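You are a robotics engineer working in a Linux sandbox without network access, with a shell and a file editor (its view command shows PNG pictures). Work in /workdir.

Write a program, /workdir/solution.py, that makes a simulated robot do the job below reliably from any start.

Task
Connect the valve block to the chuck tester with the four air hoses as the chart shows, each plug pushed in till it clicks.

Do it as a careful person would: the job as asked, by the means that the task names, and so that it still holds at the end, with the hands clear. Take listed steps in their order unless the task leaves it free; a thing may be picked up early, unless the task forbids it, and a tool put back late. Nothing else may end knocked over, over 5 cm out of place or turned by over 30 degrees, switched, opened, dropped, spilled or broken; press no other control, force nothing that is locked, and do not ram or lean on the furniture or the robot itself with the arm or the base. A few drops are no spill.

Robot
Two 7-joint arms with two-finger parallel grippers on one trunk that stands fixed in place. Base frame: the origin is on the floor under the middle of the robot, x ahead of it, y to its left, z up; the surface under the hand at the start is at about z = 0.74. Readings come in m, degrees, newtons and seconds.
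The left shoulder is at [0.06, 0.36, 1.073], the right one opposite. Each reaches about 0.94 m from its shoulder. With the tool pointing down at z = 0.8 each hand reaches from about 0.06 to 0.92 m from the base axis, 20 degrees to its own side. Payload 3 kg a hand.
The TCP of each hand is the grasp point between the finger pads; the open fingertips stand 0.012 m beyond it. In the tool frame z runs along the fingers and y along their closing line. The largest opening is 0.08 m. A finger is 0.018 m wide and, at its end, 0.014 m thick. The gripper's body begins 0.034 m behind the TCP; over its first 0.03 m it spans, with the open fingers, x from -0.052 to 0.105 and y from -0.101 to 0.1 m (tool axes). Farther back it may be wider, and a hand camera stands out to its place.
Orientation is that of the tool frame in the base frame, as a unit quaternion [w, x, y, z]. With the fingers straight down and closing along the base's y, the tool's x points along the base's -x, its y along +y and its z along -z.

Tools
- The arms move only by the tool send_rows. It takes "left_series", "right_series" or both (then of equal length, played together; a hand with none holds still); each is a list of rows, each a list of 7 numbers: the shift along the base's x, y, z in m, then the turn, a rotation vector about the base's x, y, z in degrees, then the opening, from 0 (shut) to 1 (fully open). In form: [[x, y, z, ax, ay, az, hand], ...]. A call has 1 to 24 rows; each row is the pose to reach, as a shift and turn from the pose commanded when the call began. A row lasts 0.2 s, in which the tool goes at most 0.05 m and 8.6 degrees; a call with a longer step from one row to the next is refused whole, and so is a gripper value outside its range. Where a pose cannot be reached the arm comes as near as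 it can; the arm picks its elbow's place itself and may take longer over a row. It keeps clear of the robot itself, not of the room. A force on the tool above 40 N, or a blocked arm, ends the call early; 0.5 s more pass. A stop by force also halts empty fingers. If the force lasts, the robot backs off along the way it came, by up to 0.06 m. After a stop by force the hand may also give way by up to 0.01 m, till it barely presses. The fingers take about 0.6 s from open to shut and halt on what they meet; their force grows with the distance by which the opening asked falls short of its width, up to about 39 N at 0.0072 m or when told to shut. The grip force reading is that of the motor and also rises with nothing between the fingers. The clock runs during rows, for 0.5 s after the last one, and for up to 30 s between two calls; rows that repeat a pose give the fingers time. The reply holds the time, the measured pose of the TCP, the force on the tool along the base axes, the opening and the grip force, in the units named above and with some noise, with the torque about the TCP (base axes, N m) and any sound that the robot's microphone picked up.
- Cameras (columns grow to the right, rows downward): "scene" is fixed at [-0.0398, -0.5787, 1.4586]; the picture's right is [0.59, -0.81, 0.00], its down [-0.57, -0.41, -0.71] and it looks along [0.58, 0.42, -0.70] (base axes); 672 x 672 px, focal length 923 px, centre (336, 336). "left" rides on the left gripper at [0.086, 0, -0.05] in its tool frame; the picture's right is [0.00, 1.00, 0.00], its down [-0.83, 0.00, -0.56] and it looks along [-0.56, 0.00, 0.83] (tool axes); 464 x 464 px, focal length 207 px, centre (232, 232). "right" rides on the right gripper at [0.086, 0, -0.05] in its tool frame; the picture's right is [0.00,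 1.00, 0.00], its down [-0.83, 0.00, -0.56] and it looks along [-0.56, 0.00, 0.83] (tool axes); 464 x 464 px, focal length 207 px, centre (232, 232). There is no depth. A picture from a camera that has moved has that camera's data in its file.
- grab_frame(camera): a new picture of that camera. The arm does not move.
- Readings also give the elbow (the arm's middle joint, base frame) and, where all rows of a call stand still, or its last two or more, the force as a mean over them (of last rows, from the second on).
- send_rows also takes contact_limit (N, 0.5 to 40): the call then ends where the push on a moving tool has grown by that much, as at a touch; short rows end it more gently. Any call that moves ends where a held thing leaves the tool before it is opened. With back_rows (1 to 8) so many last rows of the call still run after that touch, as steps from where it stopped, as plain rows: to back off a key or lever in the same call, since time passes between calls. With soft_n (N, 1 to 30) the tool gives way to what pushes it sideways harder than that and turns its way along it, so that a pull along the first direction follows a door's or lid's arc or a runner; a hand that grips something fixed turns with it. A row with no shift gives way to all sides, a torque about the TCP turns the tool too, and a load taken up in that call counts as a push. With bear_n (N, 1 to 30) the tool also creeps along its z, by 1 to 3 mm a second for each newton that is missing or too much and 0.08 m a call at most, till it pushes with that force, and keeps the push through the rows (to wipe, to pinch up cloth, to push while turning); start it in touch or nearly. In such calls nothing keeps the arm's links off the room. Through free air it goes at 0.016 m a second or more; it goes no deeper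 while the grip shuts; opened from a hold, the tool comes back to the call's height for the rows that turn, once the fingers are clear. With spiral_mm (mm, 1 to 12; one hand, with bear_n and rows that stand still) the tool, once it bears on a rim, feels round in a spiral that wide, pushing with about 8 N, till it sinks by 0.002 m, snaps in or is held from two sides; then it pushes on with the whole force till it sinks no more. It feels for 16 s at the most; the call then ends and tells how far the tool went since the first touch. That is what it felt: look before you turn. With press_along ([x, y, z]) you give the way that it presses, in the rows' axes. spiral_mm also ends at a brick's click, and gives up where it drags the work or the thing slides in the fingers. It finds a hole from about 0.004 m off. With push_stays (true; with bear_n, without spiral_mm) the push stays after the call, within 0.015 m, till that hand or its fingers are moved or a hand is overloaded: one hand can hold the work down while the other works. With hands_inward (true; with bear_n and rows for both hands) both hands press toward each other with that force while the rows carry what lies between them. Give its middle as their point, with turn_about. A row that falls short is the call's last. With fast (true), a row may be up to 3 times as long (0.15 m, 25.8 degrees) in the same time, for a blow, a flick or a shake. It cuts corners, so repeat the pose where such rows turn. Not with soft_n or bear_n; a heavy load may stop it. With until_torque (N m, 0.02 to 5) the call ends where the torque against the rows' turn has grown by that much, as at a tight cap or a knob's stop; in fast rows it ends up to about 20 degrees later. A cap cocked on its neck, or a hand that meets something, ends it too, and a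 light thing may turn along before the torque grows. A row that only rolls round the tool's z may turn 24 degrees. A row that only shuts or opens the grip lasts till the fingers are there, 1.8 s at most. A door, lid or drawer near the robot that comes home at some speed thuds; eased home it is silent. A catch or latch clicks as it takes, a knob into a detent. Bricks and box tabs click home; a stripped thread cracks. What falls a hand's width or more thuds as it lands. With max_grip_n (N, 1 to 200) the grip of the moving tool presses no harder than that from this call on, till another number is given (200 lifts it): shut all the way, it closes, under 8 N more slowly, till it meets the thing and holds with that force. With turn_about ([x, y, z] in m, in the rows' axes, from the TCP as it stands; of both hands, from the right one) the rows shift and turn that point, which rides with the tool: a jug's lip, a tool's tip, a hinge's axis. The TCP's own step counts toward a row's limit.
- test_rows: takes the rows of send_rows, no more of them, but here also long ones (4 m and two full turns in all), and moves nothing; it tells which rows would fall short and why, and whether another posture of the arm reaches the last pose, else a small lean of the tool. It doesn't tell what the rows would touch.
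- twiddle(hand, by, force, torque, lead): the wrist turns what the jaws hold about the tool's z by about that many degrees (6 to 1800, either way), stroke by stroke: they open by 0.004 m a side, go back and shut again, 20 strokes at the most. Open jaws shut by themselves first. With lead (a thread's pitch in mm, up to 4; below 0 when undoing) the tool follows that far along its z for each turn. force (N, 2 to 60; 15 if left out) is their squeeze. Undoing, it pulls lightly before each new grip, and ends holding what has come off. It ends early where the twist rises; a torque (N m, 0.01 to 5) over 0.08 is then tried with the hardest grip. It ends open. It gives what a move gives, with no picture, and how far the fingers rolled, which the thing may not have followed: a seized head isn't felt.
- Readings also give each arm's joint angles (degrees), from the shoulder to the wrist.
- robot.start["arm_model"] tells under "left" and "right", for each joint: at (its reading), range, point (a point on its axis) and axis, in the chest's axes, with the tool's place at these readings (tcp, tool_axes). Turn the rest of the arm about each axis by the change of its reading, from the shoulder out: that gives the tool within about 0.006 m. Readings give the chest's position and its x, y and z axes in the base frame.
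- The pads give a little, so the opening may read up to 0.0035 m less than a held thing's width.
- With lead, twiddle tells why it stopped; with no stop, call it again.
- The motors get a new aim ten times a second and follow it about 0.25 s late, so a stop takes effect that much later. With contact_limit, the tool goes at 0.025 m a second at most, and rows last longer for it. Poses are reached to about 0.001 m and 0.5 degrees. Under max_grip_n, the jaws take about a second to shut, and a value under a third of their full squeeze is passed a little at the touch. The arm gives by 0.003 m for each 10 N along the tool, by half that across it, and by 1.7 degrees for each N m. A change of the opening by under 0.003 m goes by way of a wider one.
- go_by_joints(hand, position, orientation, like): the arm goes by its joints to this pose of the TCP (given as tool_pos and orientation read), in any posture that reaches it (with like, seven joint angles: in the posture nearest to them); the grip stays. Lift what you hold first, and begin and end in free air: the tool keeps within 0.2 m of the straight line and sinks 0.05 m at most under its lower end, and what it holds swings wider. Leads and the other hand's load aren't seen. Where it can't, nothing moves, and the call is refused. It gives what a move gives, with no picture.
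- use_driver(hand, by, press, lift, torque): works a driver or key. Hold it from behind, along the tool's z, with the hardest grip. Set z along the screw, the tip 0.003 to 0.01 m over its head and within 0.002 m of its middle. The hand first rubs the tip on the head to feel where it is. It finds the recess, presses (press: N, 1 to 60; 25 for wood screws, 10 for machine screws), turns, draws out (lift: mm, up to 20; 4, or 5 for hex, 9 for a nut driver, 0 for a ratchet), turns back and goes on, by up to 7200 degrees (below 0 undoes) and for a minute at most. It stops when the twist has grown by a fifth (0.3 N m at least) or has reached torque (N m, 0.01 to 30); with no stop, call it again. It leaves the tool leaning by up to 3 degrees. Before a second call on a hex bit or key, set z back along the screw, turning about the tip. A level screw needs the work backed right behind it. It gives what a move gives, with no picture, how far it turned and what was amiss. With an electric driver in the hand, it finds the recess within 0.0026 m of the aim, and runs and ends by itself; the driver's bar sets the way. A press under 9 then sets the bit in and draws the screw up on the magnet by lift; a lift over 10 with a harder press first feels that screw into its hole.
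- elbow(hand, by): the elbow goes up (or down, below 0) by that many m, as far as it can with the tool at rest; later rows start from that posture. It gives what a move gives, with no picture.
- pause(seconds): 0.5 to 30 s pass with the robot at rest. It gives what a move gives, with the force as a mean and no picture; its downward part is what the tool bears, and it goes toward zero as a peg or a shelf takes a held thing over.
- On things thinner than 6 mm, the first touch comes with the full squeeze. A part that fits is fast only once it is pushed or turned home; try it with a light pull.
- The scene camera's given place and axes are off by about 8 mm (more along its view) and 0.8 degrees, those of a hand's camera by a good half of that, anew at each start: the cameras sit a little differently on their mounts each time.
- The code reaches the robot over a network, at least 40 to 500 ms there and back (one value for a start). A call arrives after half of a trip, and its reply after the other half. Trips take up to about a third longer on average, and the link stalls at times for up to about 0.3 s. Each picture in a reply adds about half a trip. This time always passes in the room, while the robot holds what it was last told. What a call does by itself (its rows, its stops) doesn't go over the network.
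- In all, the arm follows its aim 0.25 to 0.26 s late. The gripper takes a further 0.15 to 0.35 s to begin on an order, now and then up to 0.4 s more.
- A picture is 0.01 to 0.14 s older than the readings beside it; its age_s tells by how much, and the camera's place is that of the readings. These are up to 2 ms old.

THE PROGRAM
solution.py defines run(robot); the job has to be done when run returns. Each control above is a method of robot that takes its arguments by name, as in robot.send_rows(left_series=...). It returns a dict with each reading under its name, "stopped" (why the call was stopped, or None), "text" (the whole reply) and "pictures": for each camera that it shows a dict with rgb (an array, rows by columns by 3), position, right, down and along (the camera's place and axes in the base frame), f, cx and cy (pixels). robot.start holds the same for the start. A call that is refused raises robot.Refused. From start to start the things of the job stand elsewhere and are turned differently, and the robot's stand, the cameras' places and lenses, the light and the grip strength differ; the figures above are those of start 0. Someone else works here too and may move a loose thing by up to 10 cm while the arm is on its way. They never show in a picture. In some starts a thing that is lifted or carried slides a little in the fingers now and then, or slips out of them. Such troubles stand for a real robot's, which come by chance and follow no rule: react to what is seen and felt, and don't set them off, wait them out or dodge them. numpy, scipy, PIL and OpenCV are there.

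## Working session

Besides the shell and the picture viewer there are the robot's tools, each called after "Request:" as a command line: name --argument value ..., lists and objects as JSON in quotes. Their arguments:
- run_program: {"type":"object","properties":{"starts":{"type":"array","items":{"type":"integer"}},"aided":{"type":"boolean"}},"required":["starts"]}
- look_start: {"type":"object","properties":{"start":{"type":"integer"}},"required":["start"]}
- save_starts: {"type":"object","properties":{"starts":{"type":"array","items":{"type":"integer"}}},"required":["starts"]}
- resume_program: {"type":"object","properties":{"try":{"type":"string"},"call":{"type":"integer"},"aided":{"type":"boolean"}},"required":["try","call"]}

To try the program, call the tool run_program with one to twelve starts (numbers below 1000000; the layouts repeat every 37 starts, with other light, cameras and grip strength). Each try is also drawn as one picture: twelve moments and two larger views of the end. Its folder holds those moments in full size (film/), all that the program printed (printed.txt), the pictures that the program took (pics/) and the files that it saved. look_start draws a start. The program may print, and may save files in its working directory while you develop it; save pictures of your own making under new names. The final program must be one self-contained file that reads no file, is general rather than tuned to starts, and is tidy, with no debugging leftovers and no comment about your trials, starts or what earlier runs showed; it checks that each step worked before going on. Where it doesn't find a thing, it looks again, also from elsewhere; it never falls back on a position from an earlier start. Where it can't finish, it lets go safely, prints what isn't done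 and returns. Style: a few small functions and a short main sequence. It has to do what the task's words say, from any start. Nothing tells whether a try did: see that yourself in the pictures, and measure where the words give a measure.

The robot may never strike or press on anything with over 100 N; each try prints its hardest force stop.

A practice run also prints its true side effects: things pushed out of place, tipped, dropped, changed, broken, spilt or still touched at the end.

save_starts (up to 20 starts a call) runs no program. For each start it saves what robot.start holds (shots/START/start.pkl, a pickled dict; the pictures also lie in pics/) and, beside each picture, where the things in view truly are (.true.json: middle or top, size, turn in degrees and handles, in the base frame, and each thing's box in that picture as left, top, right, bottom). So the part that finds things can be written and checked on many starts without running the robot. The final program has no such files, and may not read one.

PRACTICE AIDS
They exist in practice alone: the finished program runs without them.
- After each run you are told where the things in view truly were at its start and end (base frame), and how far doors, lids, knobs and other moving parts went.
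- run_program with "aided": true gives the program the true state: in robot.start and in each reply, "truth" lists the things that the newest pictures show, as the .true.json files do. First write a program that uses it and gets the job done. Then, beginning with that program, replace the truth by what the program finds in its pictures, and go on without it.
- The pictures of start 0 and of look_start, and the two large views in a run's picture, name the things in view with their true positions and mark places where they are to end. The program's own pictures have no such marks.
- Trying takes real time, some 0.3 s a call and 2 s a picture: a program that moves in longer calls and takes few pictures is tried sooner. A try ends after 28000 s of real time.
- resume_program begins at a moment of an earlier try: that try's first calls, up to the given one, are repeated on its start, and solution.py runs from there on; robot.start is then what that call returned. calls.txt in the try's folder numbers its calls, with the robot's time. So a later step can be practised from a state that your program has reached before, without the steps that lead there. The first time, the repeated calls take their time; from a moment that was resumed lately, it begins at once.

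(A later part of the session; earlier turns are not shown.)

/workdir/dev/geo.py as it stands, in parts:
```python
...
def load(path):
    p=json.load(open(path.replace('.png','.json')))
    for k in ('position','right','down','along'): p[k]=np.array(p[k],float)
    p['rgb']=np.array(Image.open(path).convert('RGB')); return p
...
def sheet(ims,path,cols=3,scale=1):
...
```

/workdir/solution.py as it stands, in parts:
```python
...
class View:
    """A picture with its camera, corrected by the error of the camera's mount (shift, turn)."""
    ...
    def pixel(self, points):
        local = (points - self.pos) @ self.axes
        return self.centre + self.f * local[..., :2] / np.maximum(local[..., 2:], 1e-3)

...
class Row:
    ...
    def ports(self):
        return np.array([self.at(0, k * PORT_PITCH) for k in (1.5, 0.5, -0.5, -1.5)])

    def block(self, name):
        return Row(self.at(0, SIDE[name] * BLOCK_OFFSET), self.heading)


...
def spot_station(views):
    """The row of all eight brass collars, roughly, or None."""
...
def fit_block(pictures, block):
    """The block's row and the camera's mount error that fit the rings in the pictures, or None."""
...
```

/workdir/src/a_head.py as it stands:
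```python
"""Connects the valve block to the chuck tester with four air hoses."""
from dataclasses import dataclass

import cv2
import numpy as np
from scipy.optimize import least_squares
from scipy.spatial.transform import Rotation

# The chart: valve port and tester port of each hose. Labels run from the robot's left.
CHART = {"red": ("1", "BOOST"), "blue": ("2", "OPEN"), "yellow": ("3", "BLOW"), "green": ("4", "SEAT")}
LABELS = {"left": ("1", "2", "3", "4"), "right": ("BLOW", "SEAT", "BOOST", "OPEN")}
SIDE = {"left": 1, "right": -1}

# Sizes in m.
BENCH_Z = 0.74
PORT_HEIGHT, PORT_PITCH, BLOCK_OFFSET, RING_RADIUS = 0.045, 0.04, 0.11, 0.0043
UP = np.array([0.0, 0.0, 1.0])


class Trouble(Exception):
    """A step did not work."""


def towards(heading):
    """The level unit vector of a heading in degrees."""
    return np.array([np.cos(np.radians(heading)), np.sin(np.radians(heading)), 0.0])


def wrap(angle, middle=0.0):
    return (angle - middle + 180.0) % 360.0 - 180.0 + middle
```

```bash
cd /workdir && cat src/c_view.py src/t_survey.py dev/fit_dbg.py dev/geo.py
```

```text
# ---------------------------------------------------------------- pictures

class View:
    """A picture with its camera, corrected by the error of the camera's mount (shift, turn)."""

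    def __init__(self, picture, mount):
        axes = np.column_stack([picture[k] for k in ("right", "down", "along")])
        self.rgb, self.f = np.asarray(picture["rgb"]), picture["f"]
        self.centre = np.array([picture["cx"], picture["cy"]]) - 0.5
        self.pos = picture["position"] + axes @ mount[:3]
        self.axes = axes @ Rotation.from_rotvec(mount[3:]).as_matrix()

    def pixel(self, points):
        local = (points - self.pos) @ self.axes
        return self.centre + self.f * local[..., :2] / np.maximum(local[..., 2:], 1e-3)

    def sample(self, image, points):
        """The image's values at a two-dimensional array of points in the room."""
        return cv2.remap(image, self.pixel(points).astype(np.float32), None, cv2.INTER_LINEAR)


def grid(origin, first, second, reach_first, reach_second, step):
    """Points on a plane round the origin, rows along `first`, columns along `second`."""
    a, b = (step * np.arange(-round(r / step), round(r / step) + 1) for r in (reach_first, reach_second))
    return origin + a[:, None, None] * np.asarray(first) + b[None, :, None] * np.asarray(second)


def mean_over(image, weights):
    return cv2.filter2D(image, -1, weights / weights.sum())


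def peak(scores):
    return np.unravel_index(np.argmax(scores), scores.shape)


# ---------------------------------------------------------------- the two blocks

@dataclass
class Row:
    """A row of ports: its middle, and the heading in which plugs go in."""
    middle: np.ndarray
    heading: float

    def at(self, inward, leftward, up=0.0):
        return self.middle + inward * towards(self.heading) + leftward * towards(self.heading + 90) + up * UP

    def local(self, points):
        return (points - self.middle) @ np.column_stack([towards(self.heading), towards(self.heading + 90), UP])

    def ports(self):
        return np.array([self.at(0, k * PORT_PITCH) for k in (1.5, 0.5, -0.5, -1.5)])

    def block(self, name):
        return Row(self.at(0, SIDE[name] * BLOCK_OFFSET), self.heading)


def brass(rgb):
    hue, saturation, value = cv2.split(cv2.cvtColor(rgb, cv2.COLOR_RGB2HSV))
    return ((hue > 12) & (hue < 34) & (saturation > 105) & (value > 30)).astype(np.float32)


def spot_station(views):
    """The row of all eight brass collars, roughly, or None."""
    best, step = (0.45, None), 0.002
    comb = np.zeros((7, 201), np.float32)
    for name in SIDE:
        for port in Row(np.zeros(3), 0).block(name).ports():
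            k = 100 + round(port[1] / step)
            comb[:, k - 3:k + 4] += 1
            comb[:, k - 12:k - 7] -= 0.7
            comb[:, k + 8:k + 13] -= 0.7
    comb /= comb[comb > 0].sum()
    masks = [brass(view.rgb) for view in views]
    for heading in range(-16, 17, 2):
        points = grid([0.62, 0, BENCH_Z + PORT_HEIGHT], towards(heading), towards(heading + 90), 0.25, 0.6, step)
        seen = sum(view.sample(np.ones_like(mask), points) for view, mask in zip(views, masks))
        found = sum(view.sample(mask, points) for view, mask in zip(views, masks))
        scores = cv2.filter2D(found / np.maximum(seen, 1), -1, comb)
        if scores.max() > best[0]:
            best = scores.max(), Row(points[peak(scores)], heading)
    return best[1]


def spot_rings(view, block, reach):
    """Pixels of the steel rings round a block's four holes, as (index, pixel)."""
    step, half, play = 0.0002, 35, 12
    a, b = step * np.mgrid[-half:half + 1, -half:half + 1]
    radius = np.hypot(a, b)
    ring, hole = np.exp(-((radius - RING_RADIUS) / 0.0006) ** 2), radius < 0.0033
    collar = (radius > 0.0055) & (radius < 0.007)
    quarters = [a > abs(b), -a > abs(b), b > abs(a), -b > abs(a)]
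    red, _, blue = cv2.split(view.rgb.astype(np.float32))
    warm = np.clip(2.5 * (red - blue) / (red + blue + 10), 0, 1)
    patches, scores = [], []
    for port in block.ports():
        points = grid(port, UP, towards(block.heading + 90), reach + half * step, reach + half * step, step)
        patch = view.sample(blue, points)
        steel = [mean_over(patch, ring * q) - mean_over(patch, (hole | collar) * q) for q in quarters]
        score = np.prod(np.maximum(steel, 0), axis=0) ** 0.25 * mean_over(view.sample(warm, points), collar) ** 2
        patches.append(points[half:-half, half:-half])
        scores.append(score[half:-half, half:-half])
    near = np.zeros_like(scores[0])
    together = sum(cv2.dilate(score, np.ones((play, play))) for score in scores)
    cv2.circle(near, tuple(map(int, peak(together)[::-1])), play, 1, -1)
    return [(k, view.pixel(patches[k][peak(score * near)])) for k, score in enumerate(scores)
            if (score * near).max() > 2.5]


def fit_block(pictures, block):
    """The block's row and the camera's mount error that fit the rings in the pictures, or None."""
    def unpack(x):
        return Row(x[6:9], np.degrees(x[9])), x[:6]

    def misses(x):
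        ports, views = unpack(x)[0].ports(), [View(picture, x[:6]) for picture in pictures]
        return np.array([views[i].pixel(ports[k]) - pixel for i, k, pixel in rings]).reshape(-1, 2)

    def errors(x):
        return np.r_[(misses(x) * weights[:, None]).ravel(), 0.15 * x[:6] / np.repeat([0.004, 0.008], 3)]

    x = np.r_[np.zeros(6), block.middle, np.radians(block.heading)]
    for reach, tolerances in ((0.018, (100, 10, 3, 1.5)), (0.006, (4, 2, 1)), (0.002, (1, 0.5))):
        rings = [(i, k, pixel) for i, picture in enumerate(pictures)
                 for k, pixel in spot_rings(View(picture, x[:6]), unpack(x)[0], reach)]
        if len(rings) < 12:
            return None
        for tolerance in tolerances:
            weights = 1 / np.hypot(1, np.hypot(*misses(x).T) / tolerance)
            x = least_squares(errors, x, method="lm").x
    return unpack(x) if np.sum(np.hypot(*misses(x).T) < 0.6) >= 3 * len(pictures) else None


def run(robot):
    arms = {n: Arm(robot, n) for n in SIDE}
    for arm in arms.values():
        arm.go([0.45, -0.05 + 0.22 * arm.side, 1.02], lean=-8)
    station = spot_station([a.look() for a in arms.values()])
    pics = []
    def park(arm): arm.go([0.45, station.middle[1] + 0.40 * arm.side, 1.03], 90 * arm.side, 10)
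    arms['right'].go([0.45, -0.45, 1.03])
    tops = []
    for arm in arms.values():
        b = station.block(arm.name); s = arm.side
        for inward, out, up, turn, lean in ((-0.04, 0.0, 0.10, 205, -5), (-0.05, 0.0, 0.065, 180, -18), (-0.05, 0.0, 0.07, 150, -15), (-0.115, -0.03, 0.06, 85, 15), (-0.15, 0.0, 0.06, 0, 30)):
            arm.go(b.at(inward, out * s, up), station.heading + turn * s, lean)
            arm.stay()
            pics.append((arm.name, arm.snap()))
        arm.go(station.at(-0.17, 0.17 * s, 0.19), station.heading + 90 * s, 30)
        tops.append((arm.name, arm.snap()))
        park(arm)
import sys,glob,time,pickle; sys.path.insert(0,'.'); sys.path.insert(0,'dev')
import geo
from solution import *
np.set_printoptions(suppress=True)
for d in sys.argv[1:]:
    F=sorted(glob.glob(d+'/pics/*.png'))[3:]
    P=[geo.load(f) for f in F]
    st=spot_station([View(p,np.zeros(6)) for p in P[:2]]); out={}
    line=d[5:]
    for h,pics,top in (('left',P[2:7],P[7]),('right',P[8:13],P[13])):
        t=time.time(); r=fit_block(pics,st.block(h))
        if r is None: line+=' NONE'; continue
        b,m=r; e=[np.hypot(*(View(p,m).pixel(b.ports()[k])-px)) for p in pics for k,px in spot_rings(View(p,m),b,0.002)]
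        line+=f' | {np.round(b.middle*1000,1)} {b.heading:.2f} n={len(e)} med {np.median(e):.2f} max {max(e):.1f} {time.time()-t:.1f}s'
        out[h]=(b.middle,b.heading,m,top)
    print(line); pickle.dump(out,open(f"dev/survey_{d.split('start')[-1]}.pkl",'wb'))
import numpy as np, json, pickle, cv2
from PIL import Image
def load(path):
    p=json.load(open(path.replace('.png','.json')))
    for k in ('position','right','down','along'): p[k]=np.array(p[k],float)
    p['rgb']=np.array(Image.open(path).convert('RGB')); return p
def ray(p,u,v):
    d=p['along']+p['right']*(u-p['cx'])/p['f']+p['down']*(v-p['cy'])/p['f']; return d/np.linalg.norm(d)
def onz(p,u,v,z):
    d=ray(p,u,v); return p['position']+d*(z-p['position'][2])/d[2]
def proj(p,X):
    d=np.asarray(X)-p['position']; z=d@p['along']
    return np.stack([p['cx']+p['f']*(d@p['right'])/z,p['cy']+p['f']*(d@p['down'])/z],-1)
def tri(obs):
    A=np.zeros((3,3));b=np.zeros(3)
    for p,u,v in obs:
        d=ray(p,u,v);M=np.eye(3)-np.outer(d,d);A+=M;b+=M@p['position']
    return np.linalg.solve(A,b)
def sheet(ims,path,cols=3,scale=1):
    ims=[cv2.resize(i,None,fx=scale,fy=scale,interpolation=cv2.INTER_CUBIC) if scale!=1 else i for i in ims]
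    h=max(i.shape[0] for i in ims);w=max(i.shape[1] for i in ims)
    rows=(len(ims)+cols-1)//cols
    W=np.zeros((rows*h,cols*w,3),np.uint8)
    for k,i in enumerate(ims):
        if i.ndim==2:i=np.dstack([i]*3)
        W[k//cols*h:k//cols*h+i.shape[0],k%cols*w:k%cols*w+i.shape[1]]=i
    Image.fromarray(W).save(path)
```

View /workdir/start0/pics/000_scene.png

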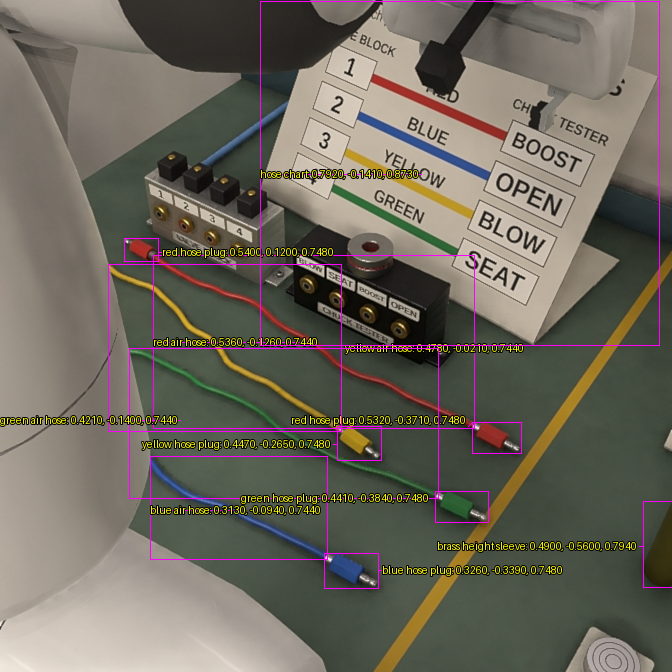

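```bash
cd /workdir && cat src/a_head.py src/b_arm.py src/c_view.py src/t_survey.py > solution.py && python -c "import solution"
```

```text
(no output)
```

Request:
run_program --starts '[3,4,5,11,12,13,14,15]'

```text
start 3: the program ran to its end; ended at 48 s after 41 calls; force stops 0; side effects: none; picture: runs/008_start3/film.png
truly, at the start (base frame, m): red air hose middle [0.426, -0.01, 0.744]; red hose plug middle [0.415, 0.236, 0.748], turned -167.0 degrees; red hose plug middle [0.436, -0.255, 0.748], turned -168.0 degrees; blue air hose middle [0.352, -0.136, 0.744]; blue hose plug middle [0.336, 0.109, 0.748], turned 170.0 degrees; blue hose plug middle [0.372, -0.381, 0.748], turned 176.0 degrees; yellow air hose middle [0.553, -0.12, 0.744]; yellow hose plug middle [0.52, 0.123, 0.748], turned -153.0 degrees; yellow hose plug middle [0.586, -0.364, 0.748], turned -154.0 degrees; green air hose middle [0.382, -0.049, 0.744]; green hose plug middle [0.372, 0.196, 0.748], turned -173.0 degrees; green hose plug middle [0.426, -0.288, 0.748], turned -162.0 degrees; brass height sleeve middle [0.49, -0.56, 0.794], turned -90.0 degrees; hose chart middle [0.803, -0.06, 0.873], turned -91.0 degrees
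truly, at the end (base frame, m): red air hose middle [0.426, -0.01, 0.744]; red hose plug middle [0.415, 0.236, 0.748], turned -167.0 degrees; red hose plug middle [0.436, -0.255, 0.748], turned -168.0 degrees; blue air hose middle [0.352, -0.136, 0.744]; blue hose plug middle [0.336, 0.109, 0.748], turned 170.0 degrees; blue hose plug middle [0.372, -0.381, 0.748], turned 176.0 degrees; yellow air hose middle [0.553, -0.12, 0.744]; yellow hose plug middle [0.52, 0.123, 0.748], turned -153.0 degrees; yellow hose plug middle [0.586, -0.364, 0.748], turned -154.0 degrees; green air hose middle [0.382, -0.049, 0.744]; green hose plug middle [0.372, 0.196, 0.748], turned -173.0 degrees; green hose plug middle [0.426, -0.288, 0.748], turned -162.0 degrees; brass height sleeve middle [0.49, -0.56, 0.794], turned -90.0 degrees; round anvil middle [0.37, -0.56, 0.757], turned -90.0 degrees; anvil holder middle [0.37, -0.56, 0.747], turned -90.0 degrees; granite gauge stand middle [0.48, -0.72, 0.831], turned -90.0 degrees

start 4: the program ran to its end; ended at 60 s after 41 calls; force stops 0; side effects: none; picture: runs/008_start4/film.png
truly, at the start (base frame, m): red air hose middle [0.573, -0.091, 0.745]; red hose plug middle [0.545, 0.153, 0.754], turned 20.0 degrees; red hose plug middle [0.598, -0.335, 0.748], turned -177.0 degrees; blue air hose middle [0.4, -0.124, 0.744]; blue hose plug middle [0.396, 0.122, 0.748], turned -165.0 degrees; blue hose plug middle [0.404, -0.369, 0.748], turned -158.0 degrees; yellow air hose middle [0.544, 0.051, 0.744]; yellow hose plug middle [0.535, 0.296, 0.748], turned -159.0 degrees; yellow hose plug middle [0.552, -0.194, 0.748], turned -155.0 degrees; green air hose middle [0.414, 0.028, 0.744]; green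 hose plug middle [0.392, 0.273, 0.748], turned -169.0 degrees; green hose plug middle [0.434, -0.216, 0.748], turned -160.0 degrees; hose chart middle [0.851, -0.025, 0.873], turned -91.0 degrees; brass height sleeve middle [0.54, -0.51, 0.794], turned -90.0 degrees
truly, at the end (base frame, m): red air hose middle [0.573, -0.091, 0.745]; red hose plug middle [0.545, 0.153, 0.754], turned 20.0 degrees; red hose plug middle [0.598, -0.335, 0.748], turned -177.0 degrees; blue air hose middle [0.4, -0.124, 0.744]; blue hose plug middle [0.396, 0.122, 0.748], turned -165.0 degrees; blue hose plug middle [0.404, -0.369, 0.748], turned -158.0 degrees; yellow air hose middle [0.544, 0.051, 0.744]; yellow hose plug middle [0.535, 0.296, 0.748], turned -159.0 degrees; yellow hose plug middle [0.552, -0.194, 0.748], turned -155.0 degrees; green air hose middle [0.414, 0.028, 0.744]; green hose plug middle [0.392, 0.273, 0.748], turned -169.0 degrees; green hose plug middle [0.434, -0.216, 0.748], turned -160.0 degrees; brass height sleeve middle [0.54, -0.51, 0.794], turned -90.0 degrees; round anvil middle [0.42, -0.51, 0.757], turned -90.0 degrees; anvil holder middle [0.42, -0.51, 0.747], turned -90.0 degrees; granite gauge stand middle [0.53, -0.67, 0.831], turned -90.0 degrees

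start 5: the program ran to its end; ended at 47 s after 41 calls; force stops 0; side effects: none; picture: runs/008_start5/film.png
truly, at the start (base frame, m): red air hose middle [0.517, -0.207, 0.745]; red hose plug middle [0.603, 0.016, 0.748], turned -128.0 degrees; red hose plug middle [0.512, -0.448, 0.748], turned 161.0 degrees; blue air hose middle [0.384, -0.15, 0.745]; blue hose plug middle [0.419, 0.091, 0.748], turned -110.0 degrees; blue hose plug middle [0.383, -0.396, 0.748], turned 86.0 degrees; yellow air hose middle [0.577, -0.186, 0.744]; yellow hose plug middle [0.522, 0.053, 0.748], turned -138.0 degrees; yellow hose plug middle [0.632, -0.425, 0.748], turned -144.0 degrees; green air hose middle [0.396, -0.082, 0.744]; green hose plug middle [0.359, 0.16, 0.748], turned -169.0 degrees; green hose plug middle [0.432, -0.325, 0.748], turned -170.0 degrees; brass height sleeve middle [0.54, -0.61, 0.794], turned -90.0 degrees; round anvil middle [0.42, -0.61, 0.757], turned -90.0 degrees; anvil holder middle [0.42, -0.61, 0.747], turned -90.0 degrees
truly, at the end (base frame, m): red air hose middle [0.517, -0.207, 0.745]; red hose plug middle [0.603, 0.016, 0.748], turned -128.0 degrees; red hose plug middle [0.512, -0.448, 0.748], turned 161.0 degrees; blue air hose middle [0.384, -0.15, 0.745]; blue hose plug middle [0.419, 0.091, 0.748], turned -110.0 degrees; blue hose plug middle [0.383, -0.396, 0.748], turned 86.0 degrees; yellow air hose middle [0.577, -0.186, 0.744]; yellow hose plug middle [0.522, 0.053, 0.748], turned -138.0 degrees; yellow hose plug middle [0.632, -0.425, 0.748], turned -144.0 degrees; green air hose middle [0.396, -0.082, 0.744]; green hose plug middle [0.359, 0.16, 0.748], turned -169.0 degrees; green hose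 plug middle [0.432, -0.325, 0.748], turned -170.0 degrees; brass height sleeve middle [0.54, -0.61, 0.794], turned -90.0 degrees; round anvil middle [0.42, -0.61, 0.757], turned -90.0 degrees; anvil holder middle [0.42, -0.61, 0.747], turned -90.0 degrees; granite gauge stand middle [0.53, -0.77, 0.831], turned -90.0 degrees

start 11: the program ran to its end; ended at 53 s after 41 calls; force stops 0; side effects: none; picture: runs/008_start11/film.png
truly, at the start (base frame, m): red air hose middle [0.462, -0.076, 0.746]; red hose plug middle [0.397, 0.15, 0.749], turned -57.0 degrees; red hose plug middle [0.457, -0.319, 0.748], turned -121.0 degrees; blue air hose middle [0.306, 0.057, 0.744]; blue hose plug middle [0.332, 0.301, 0.748], turned -173.0 degrees; blue hose plug middle [0.281, -0.187, 0.748], turned -176.0 degrees; yellow air hose middle [0.495, 0.087, 0.746]; yellow hose plug middle [0.506, 0.33, 0.748], turned -20.0 degrees; yellow hose plug middle [0.533, -0.149, 0.749], turned -69.0 degrees; green air hose middle [0.454, 0.016, 0.744]; green hose plug middle [0.485, 0.259, 0.748], turned 169.0 degrees; green hose plug middle [0.409, -0.225, 0.748], turned 167.0 degrees; hose chart middle [0.773, 0.026, 0.873], turned -99.0 degrees
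truly, at the end (base frame, m): red air hose middle [0.462, -0.076, 0.746]; red hose plug middle [0.397, 0.15, 0.749], turned -57.0 degrees; red hose plug middle [0.457, -0.319, 0.748], turned -121.0 degrees; blue air hose middle [0.306, 0.057, 0.744]; blue hose plug middle [0.332, 0.301, 0.748], turned -173.0 degrees; blue hose plug middle [0.281, -0.187, 0.748], turned -176.0 degrees; yellow air hose middle [0.495, 0.087, 0.746]; yellow hose plug middle [0.506, 0.33, 0.748], turned -20.0 degrees; yellow hose plug middle [0.533, -0.149, 0.749], turned -69.0 degrees; green air hose middle [0.454, 0.016, 0.744]; green hose plug middle [0.485, 0.259, 0.748], turned 169.0 degrees; green hose plug middle [0.409, -0.225, 0.748], turned 167.0 degrees; brass height sleeve middle [0.49, -0.46, 0.794], turned -90.0 degrees; round anvil middle [0.37, -0.46, 0.757], turned -90.0 degrees; anvil holder middle [0.37, -0.46, 0.747], turned -90.0 degrees; granite gauge stand middle [0.48, -0.62, 0.831], turned -90.0 degrees

start 12: the program ran to its end; ended at 48 s after 41 calls; force stops 0; side effects: none; picture: runs/008_start12/film.png
truly, at the start (base frame, m): red air hose middle [0.574, -0.08, 0.745]; red hose plug middle [0.572, 0.163, 0.748], turned -173.0 degrees; red hose plug middle [0.535, -0.321, 0.748], turned 15.0 degrees; blue air hose middle [0.355, -0.018, 0.744]; blue hose plug middle [0.388, 0.225, 0.748], turned -175.0 degrees; blue hose plug middle [0.322, -0.262, 0.748], turned -178.0 degrees; yellow air hose middle [0.592, 0.0, 0.745]; yellow hose plug middle [0.6, 0.244, 0.748], turned 161.0 degrees; yellow hose plug middle [0.571, -0.244, 0.748], turned -180.0 degrees; green air hose middle [0.497, 0.016, 0.744]; green hose plug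 middle [0.492, 0.261, 0.748], turned -167.0 degrees; green hose plug middle [0.501, -0.23, 0.748], turned -166.0 degrees; brass height sleeve middle [0.54, -0.51, 0.794], turned -90.0 degrees; hose chart middle [0.865, -0.105, 0.873], turned -89.0 degrees; round anvil middle [0.42, -0.51, 0.757], turned -90.0 degrees; anvil holder middle [0.42, -0.51, 0.747], turned -90.0 degrees
truly, at the end (base frame, m): red air hose middle [0.574, -0.08, 0.745]; red hose plug middle [0.572, 0.163, 0.748], turned -173.0 degrees; red hose plug middle [0.535, -0.321, 0.748], turned 15.0 degrees; blue air hose middle [0.355, -0.018, 0.744]; blue hose plug middle [0.388, 0.225, 0.748], turned -175.0 degrees; blue hose plug middle [0.322, -0.262, 0.748], turned -178.0 degrees; yellow air hose middle [0.592, 0.0, 0.745]; yellow hose plug middle [0.6, 0.244, 0.748], turned 161.0 degrees; yellow hose plug middle [0.571, -0.244, 0.748], turned -180.0 degrees; green air hose middle [0.497, 0.016, 0.744]; green hose plug middle [0.492, 0.261, 0.748], turned -167.0 degrees; green hose plug middle [0.501, -0.23, 0.748], turned -166.0 degrees; brass height sleeve middle [0.54, -0.51, 0.794], turned -90.0 degrees; round anvil middle [0.42, -0.51, 0.757], turned -90.0 degrees; anvil holder middle [0.42, -0.51, 0.747], turned -90.0 degrees; granite gauge stand middle [0.53, -0.67, 0.831], turned -90.0 degrees

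start 13: the program ran to its end; ended at 55 s after 41 calls; force stops 0; side effects: none; picture: runs/008_start13/film.png
truly, at the start (base frame, m): red air hose middle [0.491, -0.21, 0.744]; red hose plug middle [0.564, 0.024, 0.748], turned 160.0 degrees; red hose plug middle [0.409, -0.441, 0.748], turned 154.0 degrees; blue air hose middle [0.28, -0.081, 0.744]; blue hose plug middle [0.274, 0.164, 0.748], turned -165.0 degrees; blue hose plug middle [0.287, -0.327, 0.748], turned -169.0 degrees; yellow air hose middle [0.48, -0.063, 0.745]; yellow hose plug middle [0.475, 0.181, 0.748], turned -22.0 degrees; yellow hose plug middle [0.542, -0.297, 0.748], turned -68.0 degrees; green air hose middle [0.36, -0.119, 0.744]; green hose plug middle [0.353, 0.126, 0.748], turned -166.0 degrees; green hose plug middle [0.368, -0.365, 0.748], turned -165.0 degrees; hose chart middle [0.776, -0.136, 0.873], turned -103.0 degrees; brass height sleeve middle [0.49, -0.61, 0.794], turned -90.0 degrees
truly, at the end (base frame, m): red air hose middle [0.491, -0.21, 0.744]; red hose plug middle [0.564, 0.024, 0.748], turned 160.0 degrees; red hose plug middle [0.409, -0.441, 0.748], turned 154.0 degrees; blue air hose middle [0.28, -0.081, 0.744]; blue hose plug middle [0.274, 0.164, 0.748], turned -165.0 degrees; blue hose plug middle [0.287, -0.327, 0.748], turned -169.0 degrees; yellow air hose middle [0.48, -0.063, 0.745]; yellow hose plug middle [0.475, 0.181, 0.748], turned -22.0 degrees; yellow hose plug middle [0.542, -0.297, 0.748], turned -68.0 degrees; green air hose middle [0.36, -0.119, 0.744]; green hose plug middle [0.353, 0.126, 0.748], turned -166.0 degrees; green hose plug middle [0.368, -0.365, 0.748], turned -165.0 degrees; brass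 height sleeve middle [0.49, -0.61, 0.794], turned -90.0 degrees; round anvil middle [0.37, -0.61, 0.757], turned -90.0 degrees; anvil holder middle [0.37, -0.61, 0.747], turned -90.0 degrees; granite gauge stand middle [0.48, -0.77, 0.831], turned -90.0 degrees

start 14: the program ran to its end; ended at 49 s after 41 calls; force stops 0; side effects: none; picture: runs/008_start14/film.png
truly, at the start (base frame, m): red air hose middle [0.51, -0.19, 0.744]; red hose plug middle [0.473, 0.053, 0.748], turned -158.0 degrees; red hose plug middle [0.547, -0.433, 0.748], turned -155.0 degrees; blue air hose middle [0.376, -0.178, 0.744]; blue hose plug middle [0.353, 0.066, 0.748], turned -161.0 degrees; blue hose plug middle [0.399, -0.423, 0.748], turned -165.0 degrees; yellow air hose middle [0.523, -0.061, 0.744]; yellow hose plug middle [0.47, 0.179, 0.748], turned -149.0 degrees; yellow hose plug middle [0.575, -0.301, 0.748], turned -149.0 degrees; green air hose middle [0.404, -0.054, 0.744]; green hose plug middle [0.393, 0.192, 0.748], turned -166.0 degrees; green hose plug middle [0.414, -0.299, 0.748], turned -165.0 degrees; brass height sleeve middle [0.54, -0.61, 0.794], turned -90.0 degrees; hose chart middle [0.868, -0.092, 0.873], turned -89.0 degrees; round anvil middle [0.42, -0.61, 0.757], turned -90.0 degrees; anvil holder middle [0.42, -0.61, 0.747], turned -90.0 degrees
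truly, at the end (base frame, m): red air hose middle [0.51, -0.19, 0.744]; red hose plug middle [0.473, 0.053, 0.748], turned -158.0 degrees; red hose plug middle [0.547, -0.433, 0.748], turned -155.0 degrees; blue air hose middle [0.376, -0.178, 0.744]; blue hose plug middle [0.353, 0.066, 0.748], turned -161.0 degrees; blue hose plug middle [0.399, -0.423, 0.748], turned -165.0 degrees; yellow air hose middle [0.523, -0.061, 0.744]; yellow hose plug middle [0.47, 0.179, 0.748], turned -149.0 degrees; yellow hose plug middle [0.575, -0.301, 0.748], turned -149.0 degrees; green air hose middle [0.404, -0.054, 0.744]; green hose plug middle [0.393, 0.192, 0.748], turned -166.0 degrees; green hose plug middle [0.414, -0.299, 0.748], turned -165.0 degrees; brass height sleeve middle [0.54, -0.61, 0.794], turned -90.0 degrees; round anvil middle [0.42, -0.61, 0.757], turned -90.0 degrees; anvil holder middle [0.42, -0.61, 0.747], turned -90.0 degrees; granite gauge stand middle [0.53, -0.77, 0.831], turned -90.0 degrees

start 15: the program ran to its end; ended at 48 s after 41 calls; force stops 0; side effects: none; picture: runs/008_start15/film.png
truly, at the start (base frame, m): red air hose middle [0.486, -0.116, 0.744]; red hose plug middle [0.544, 0.121, 0.748], turned -164.0 degrees; red hose plug middle [0.426, -0.353, 0.748], turned -163.0 degrees; blue air hose middle [0.336, -0.014, 0.744]; blue hose plug middle [0.34, 0.232, 0.748], turned -168.0 degrees; blue hose plug middle [0.332, -0.259, 0.748], turned -171.0 degrees; yellow air hose middle [0.489, -0.128, 0.745]; yellow hose plug middle [0.444, 0.114, 0.748], turned 169.0 degrees; yellow hose plug middle [0.527, -0.37, 0.748], turned 98.0 degrees; green air hose middle [0.404, -0.008, 0.744]; green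 hose plug middle [0.404, 0.238, 0.748], turned -168.0 degrees; green hose plug middle [0.404, -0.253, 0.748], turned -167.0 degrees; brass height sleeve middle [0.49, -0.56, 0.794], turned -90.0 degrees; hose chart middle [0.744, -0.068, 0.873], turned -95.0 degrees; round anvil middle [0.37, -0.56, 0.757], turned -90.0 degrees; anvil holder middle [0.37, -0.56, 0.747], turned -90.0 degrees
truly, at the end (base frame, m): red air hose middle [0.486, -0.116, 0.744]; red hose plug middle [0.544, 0.121, 0.748], turned -164.0 degrees; red hose plug middle [0.426, -0.353, 0.748], turned -163.0 degrees; blue air hose middle [0.336, -0.014, 0.744]; blue hose plug middle [0.34, 0.232, 0.748], turned -168.0 degrees; blue hose plug middle [0.332, -0.259, 0.748], turned -171.0 degrees; yellow air hose middle [0.489, -0.128, 0.745]; yellow hose plug middle [0.444, 0.114, 0.748], turned 169.0 degrees; yellow hose plug middle [0.527, -0.37, 0.748], turned 98.0 degrees; green air hose middle [0.404, -0.008, 0.744]; green hose plug middle [0.404, 0.238, 0.748], turned -168.0 degrees; green hose plug middle [0.404, -0.253, 0.748], turned -167.0 degrees; brass height sleeve middle [0.49, -0.56, 0.794], turned -90.0 degrees; round anvil middle [0.37, -0.56, 0.757], turned -90.0 degrees; anvil holder middle [0.37, -0.56, 0.747], turned -90.0 degrees; granite gauge stand middle [0.48, -0.72, 0.831], turned -90.0 degrees
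```

```bash
cd /workdir && python dev/fit_dbg.py runs/008_start*; python - <<'E'
import sys,glob; sys.path.insert(0,'dev'); import geo
ims=[]
for s in (3,4):
    F=sorted(glob.glob(f'runs/008_start{s}/pics/*.png'))[3:]
    ims+=[geo.load(f)['rgb'] for f in F[2:8]]
geo.sheet(ims,'v/a.png',cols=4)
E
```

```text
008_start11 | [569.5 149.4 784.1] 0.02 n=20 med 0.22 max 0.4 3.0s | [569.7 -69.6 785. ] 0.20 n=20 med 0.00 max 0.4 3.1s
008_start12 | [619.6 101.6 784.4] 0.19 n=20 med 0.00 max 0.3 3.2s | [ 619.3 -119.3  786. ] 0.10 n=20 med 0.18 max 0.3 3.2s
008_start13 | [569.1  -0.6 784.6] -0.06 n=20 med 0.00 max 0.3 3.1s | [ 569.8 -220.1  785.2] 0.09 n=20 med 0.00 max 0.3 2.7s
008_start14 | [619.8   2.9 788.5] 2.80 n=20 med 0.41 max 0.9 2.9s NONE
008_start15 NONE NONE
008_start3 NONE | [ 569.2 -170.1  785.4] -0.42 n=20 med 0.16 max 0.3 3.1s
008_start4 | [620.3  99.7 784.3] 0.19 n=20 med 0.17 max 0.4 3.4s | [ 620.  -120.   785.5] -0.07 n=20 med 0.07 max 0.4 3.3s
008_start5 NONE NONE
```

View /workdir/v/a.png

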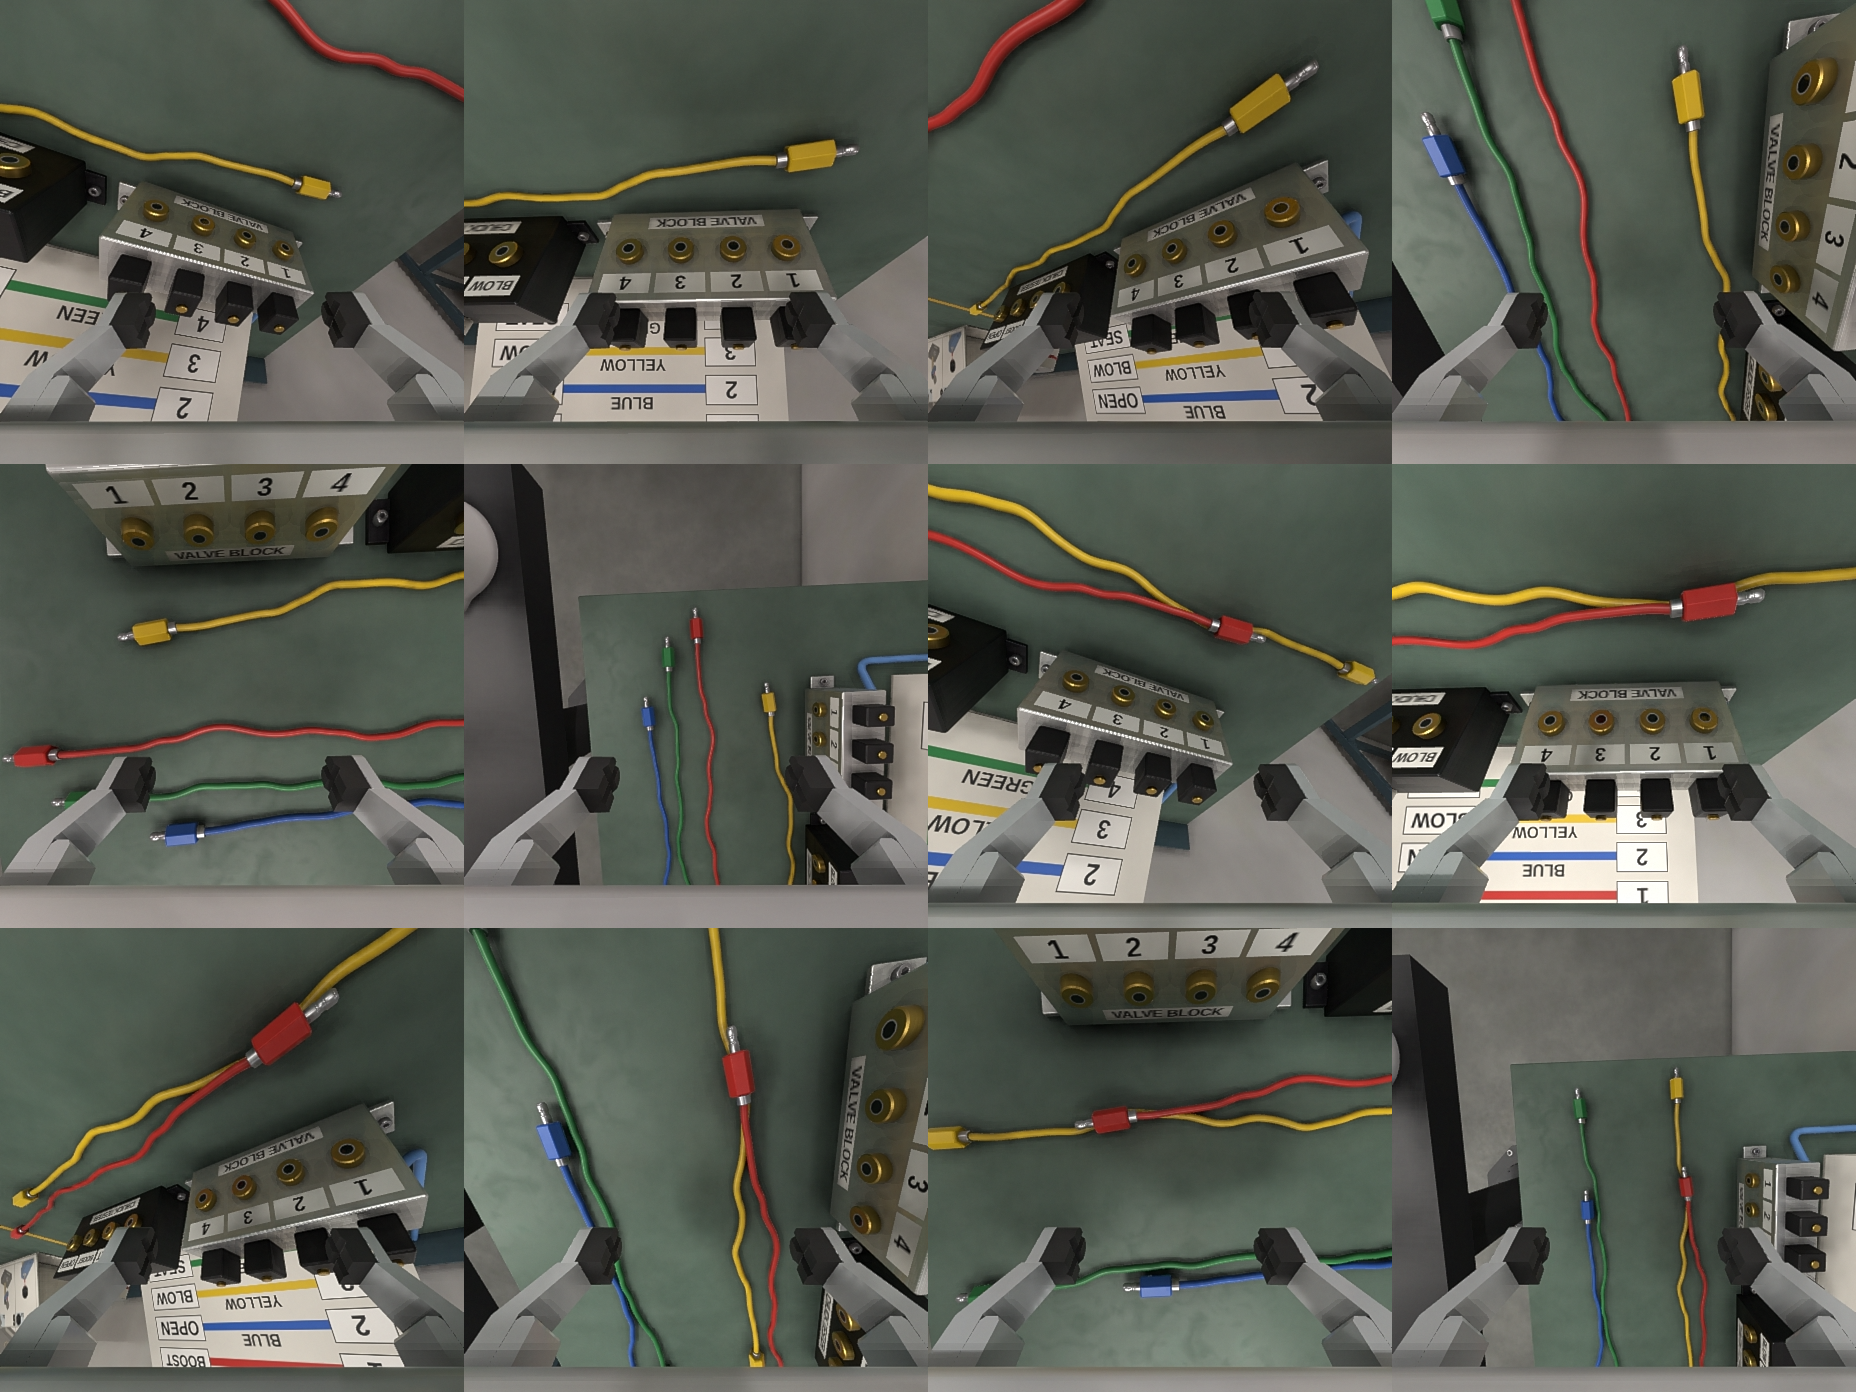

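```bash
cd /workdir && cat > dev/fit_dbg3.py <<'E'
import sys,glob,time,pickle; sys.path.insert(0,'.'); sys.path.insert(0,'dev')
import geo
from solution import *
import solution
np.set_printoptions(suppress=True,precision=4)
d,h=sys.argv[1:3]
F=sorted(glob.glob(d+'/pics/*.png'))[3:]
P=[geo.load(f) for f in F]
st=spot_station([View(p,np.zeros(6)) for p in P[:2]]); print(st)
pics=P[2:7] if h=='left' else P[8:13]
log=[]
orig=solution.spot_rings
def sr(v,b,r):
    o=orig(v,b,r); log.append((v,b,o)); return o
solution.spot_rings=sr
print(fit_block(pics,st.block(h)))
ims=[]
for v,b,o in log:
    px=v.pixel(b.ports()); c=px.mean(0).astype(int)
    im=cv2.resize(v.rgb,None,fx=2,fy=2,interpolation=cv2.INTER_CUBIC)
    for p in px: cv2.drawMarker(im,tuple(((p+.5)*2).astype(int).tolist()),(0,255,255),cv2.MARKER_CROSS,6)
    for k,p in o: cv2.circle(im,tuple(((p+.5)*2).astype(int).tolist()),2,(255,0,255),-1)
    M=np.float32([[1,0,220-2*c[0]],[0,1,220-2*c[1]]]); ims.append(cv2.warpAffine(im,M,(440,440)))
    print(b,len(o)) if len(ims)%5==0 else None
geo.sheet(ims,'v/a.png',cols=5,scale=.85)
E
python dev/fit_dbg3.py runs/008_start15 right
```

```text
Row(middle=array([ 0.578, -0.064,  0.785]), heading=0)
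None
Row(middle=array([ 0.578, -0.174,  0.785]), heading=np.float64(0.0)) 3
Row(middle=array([ 0.5717, -0.1713,  0.7872]), heading=np.float64(-2.0147929362246755)) 4
Row(middle=array([ 0.5704, -0.1727,  0.7883]), heading=np.float64(-2.7360182391976524)) 4
```

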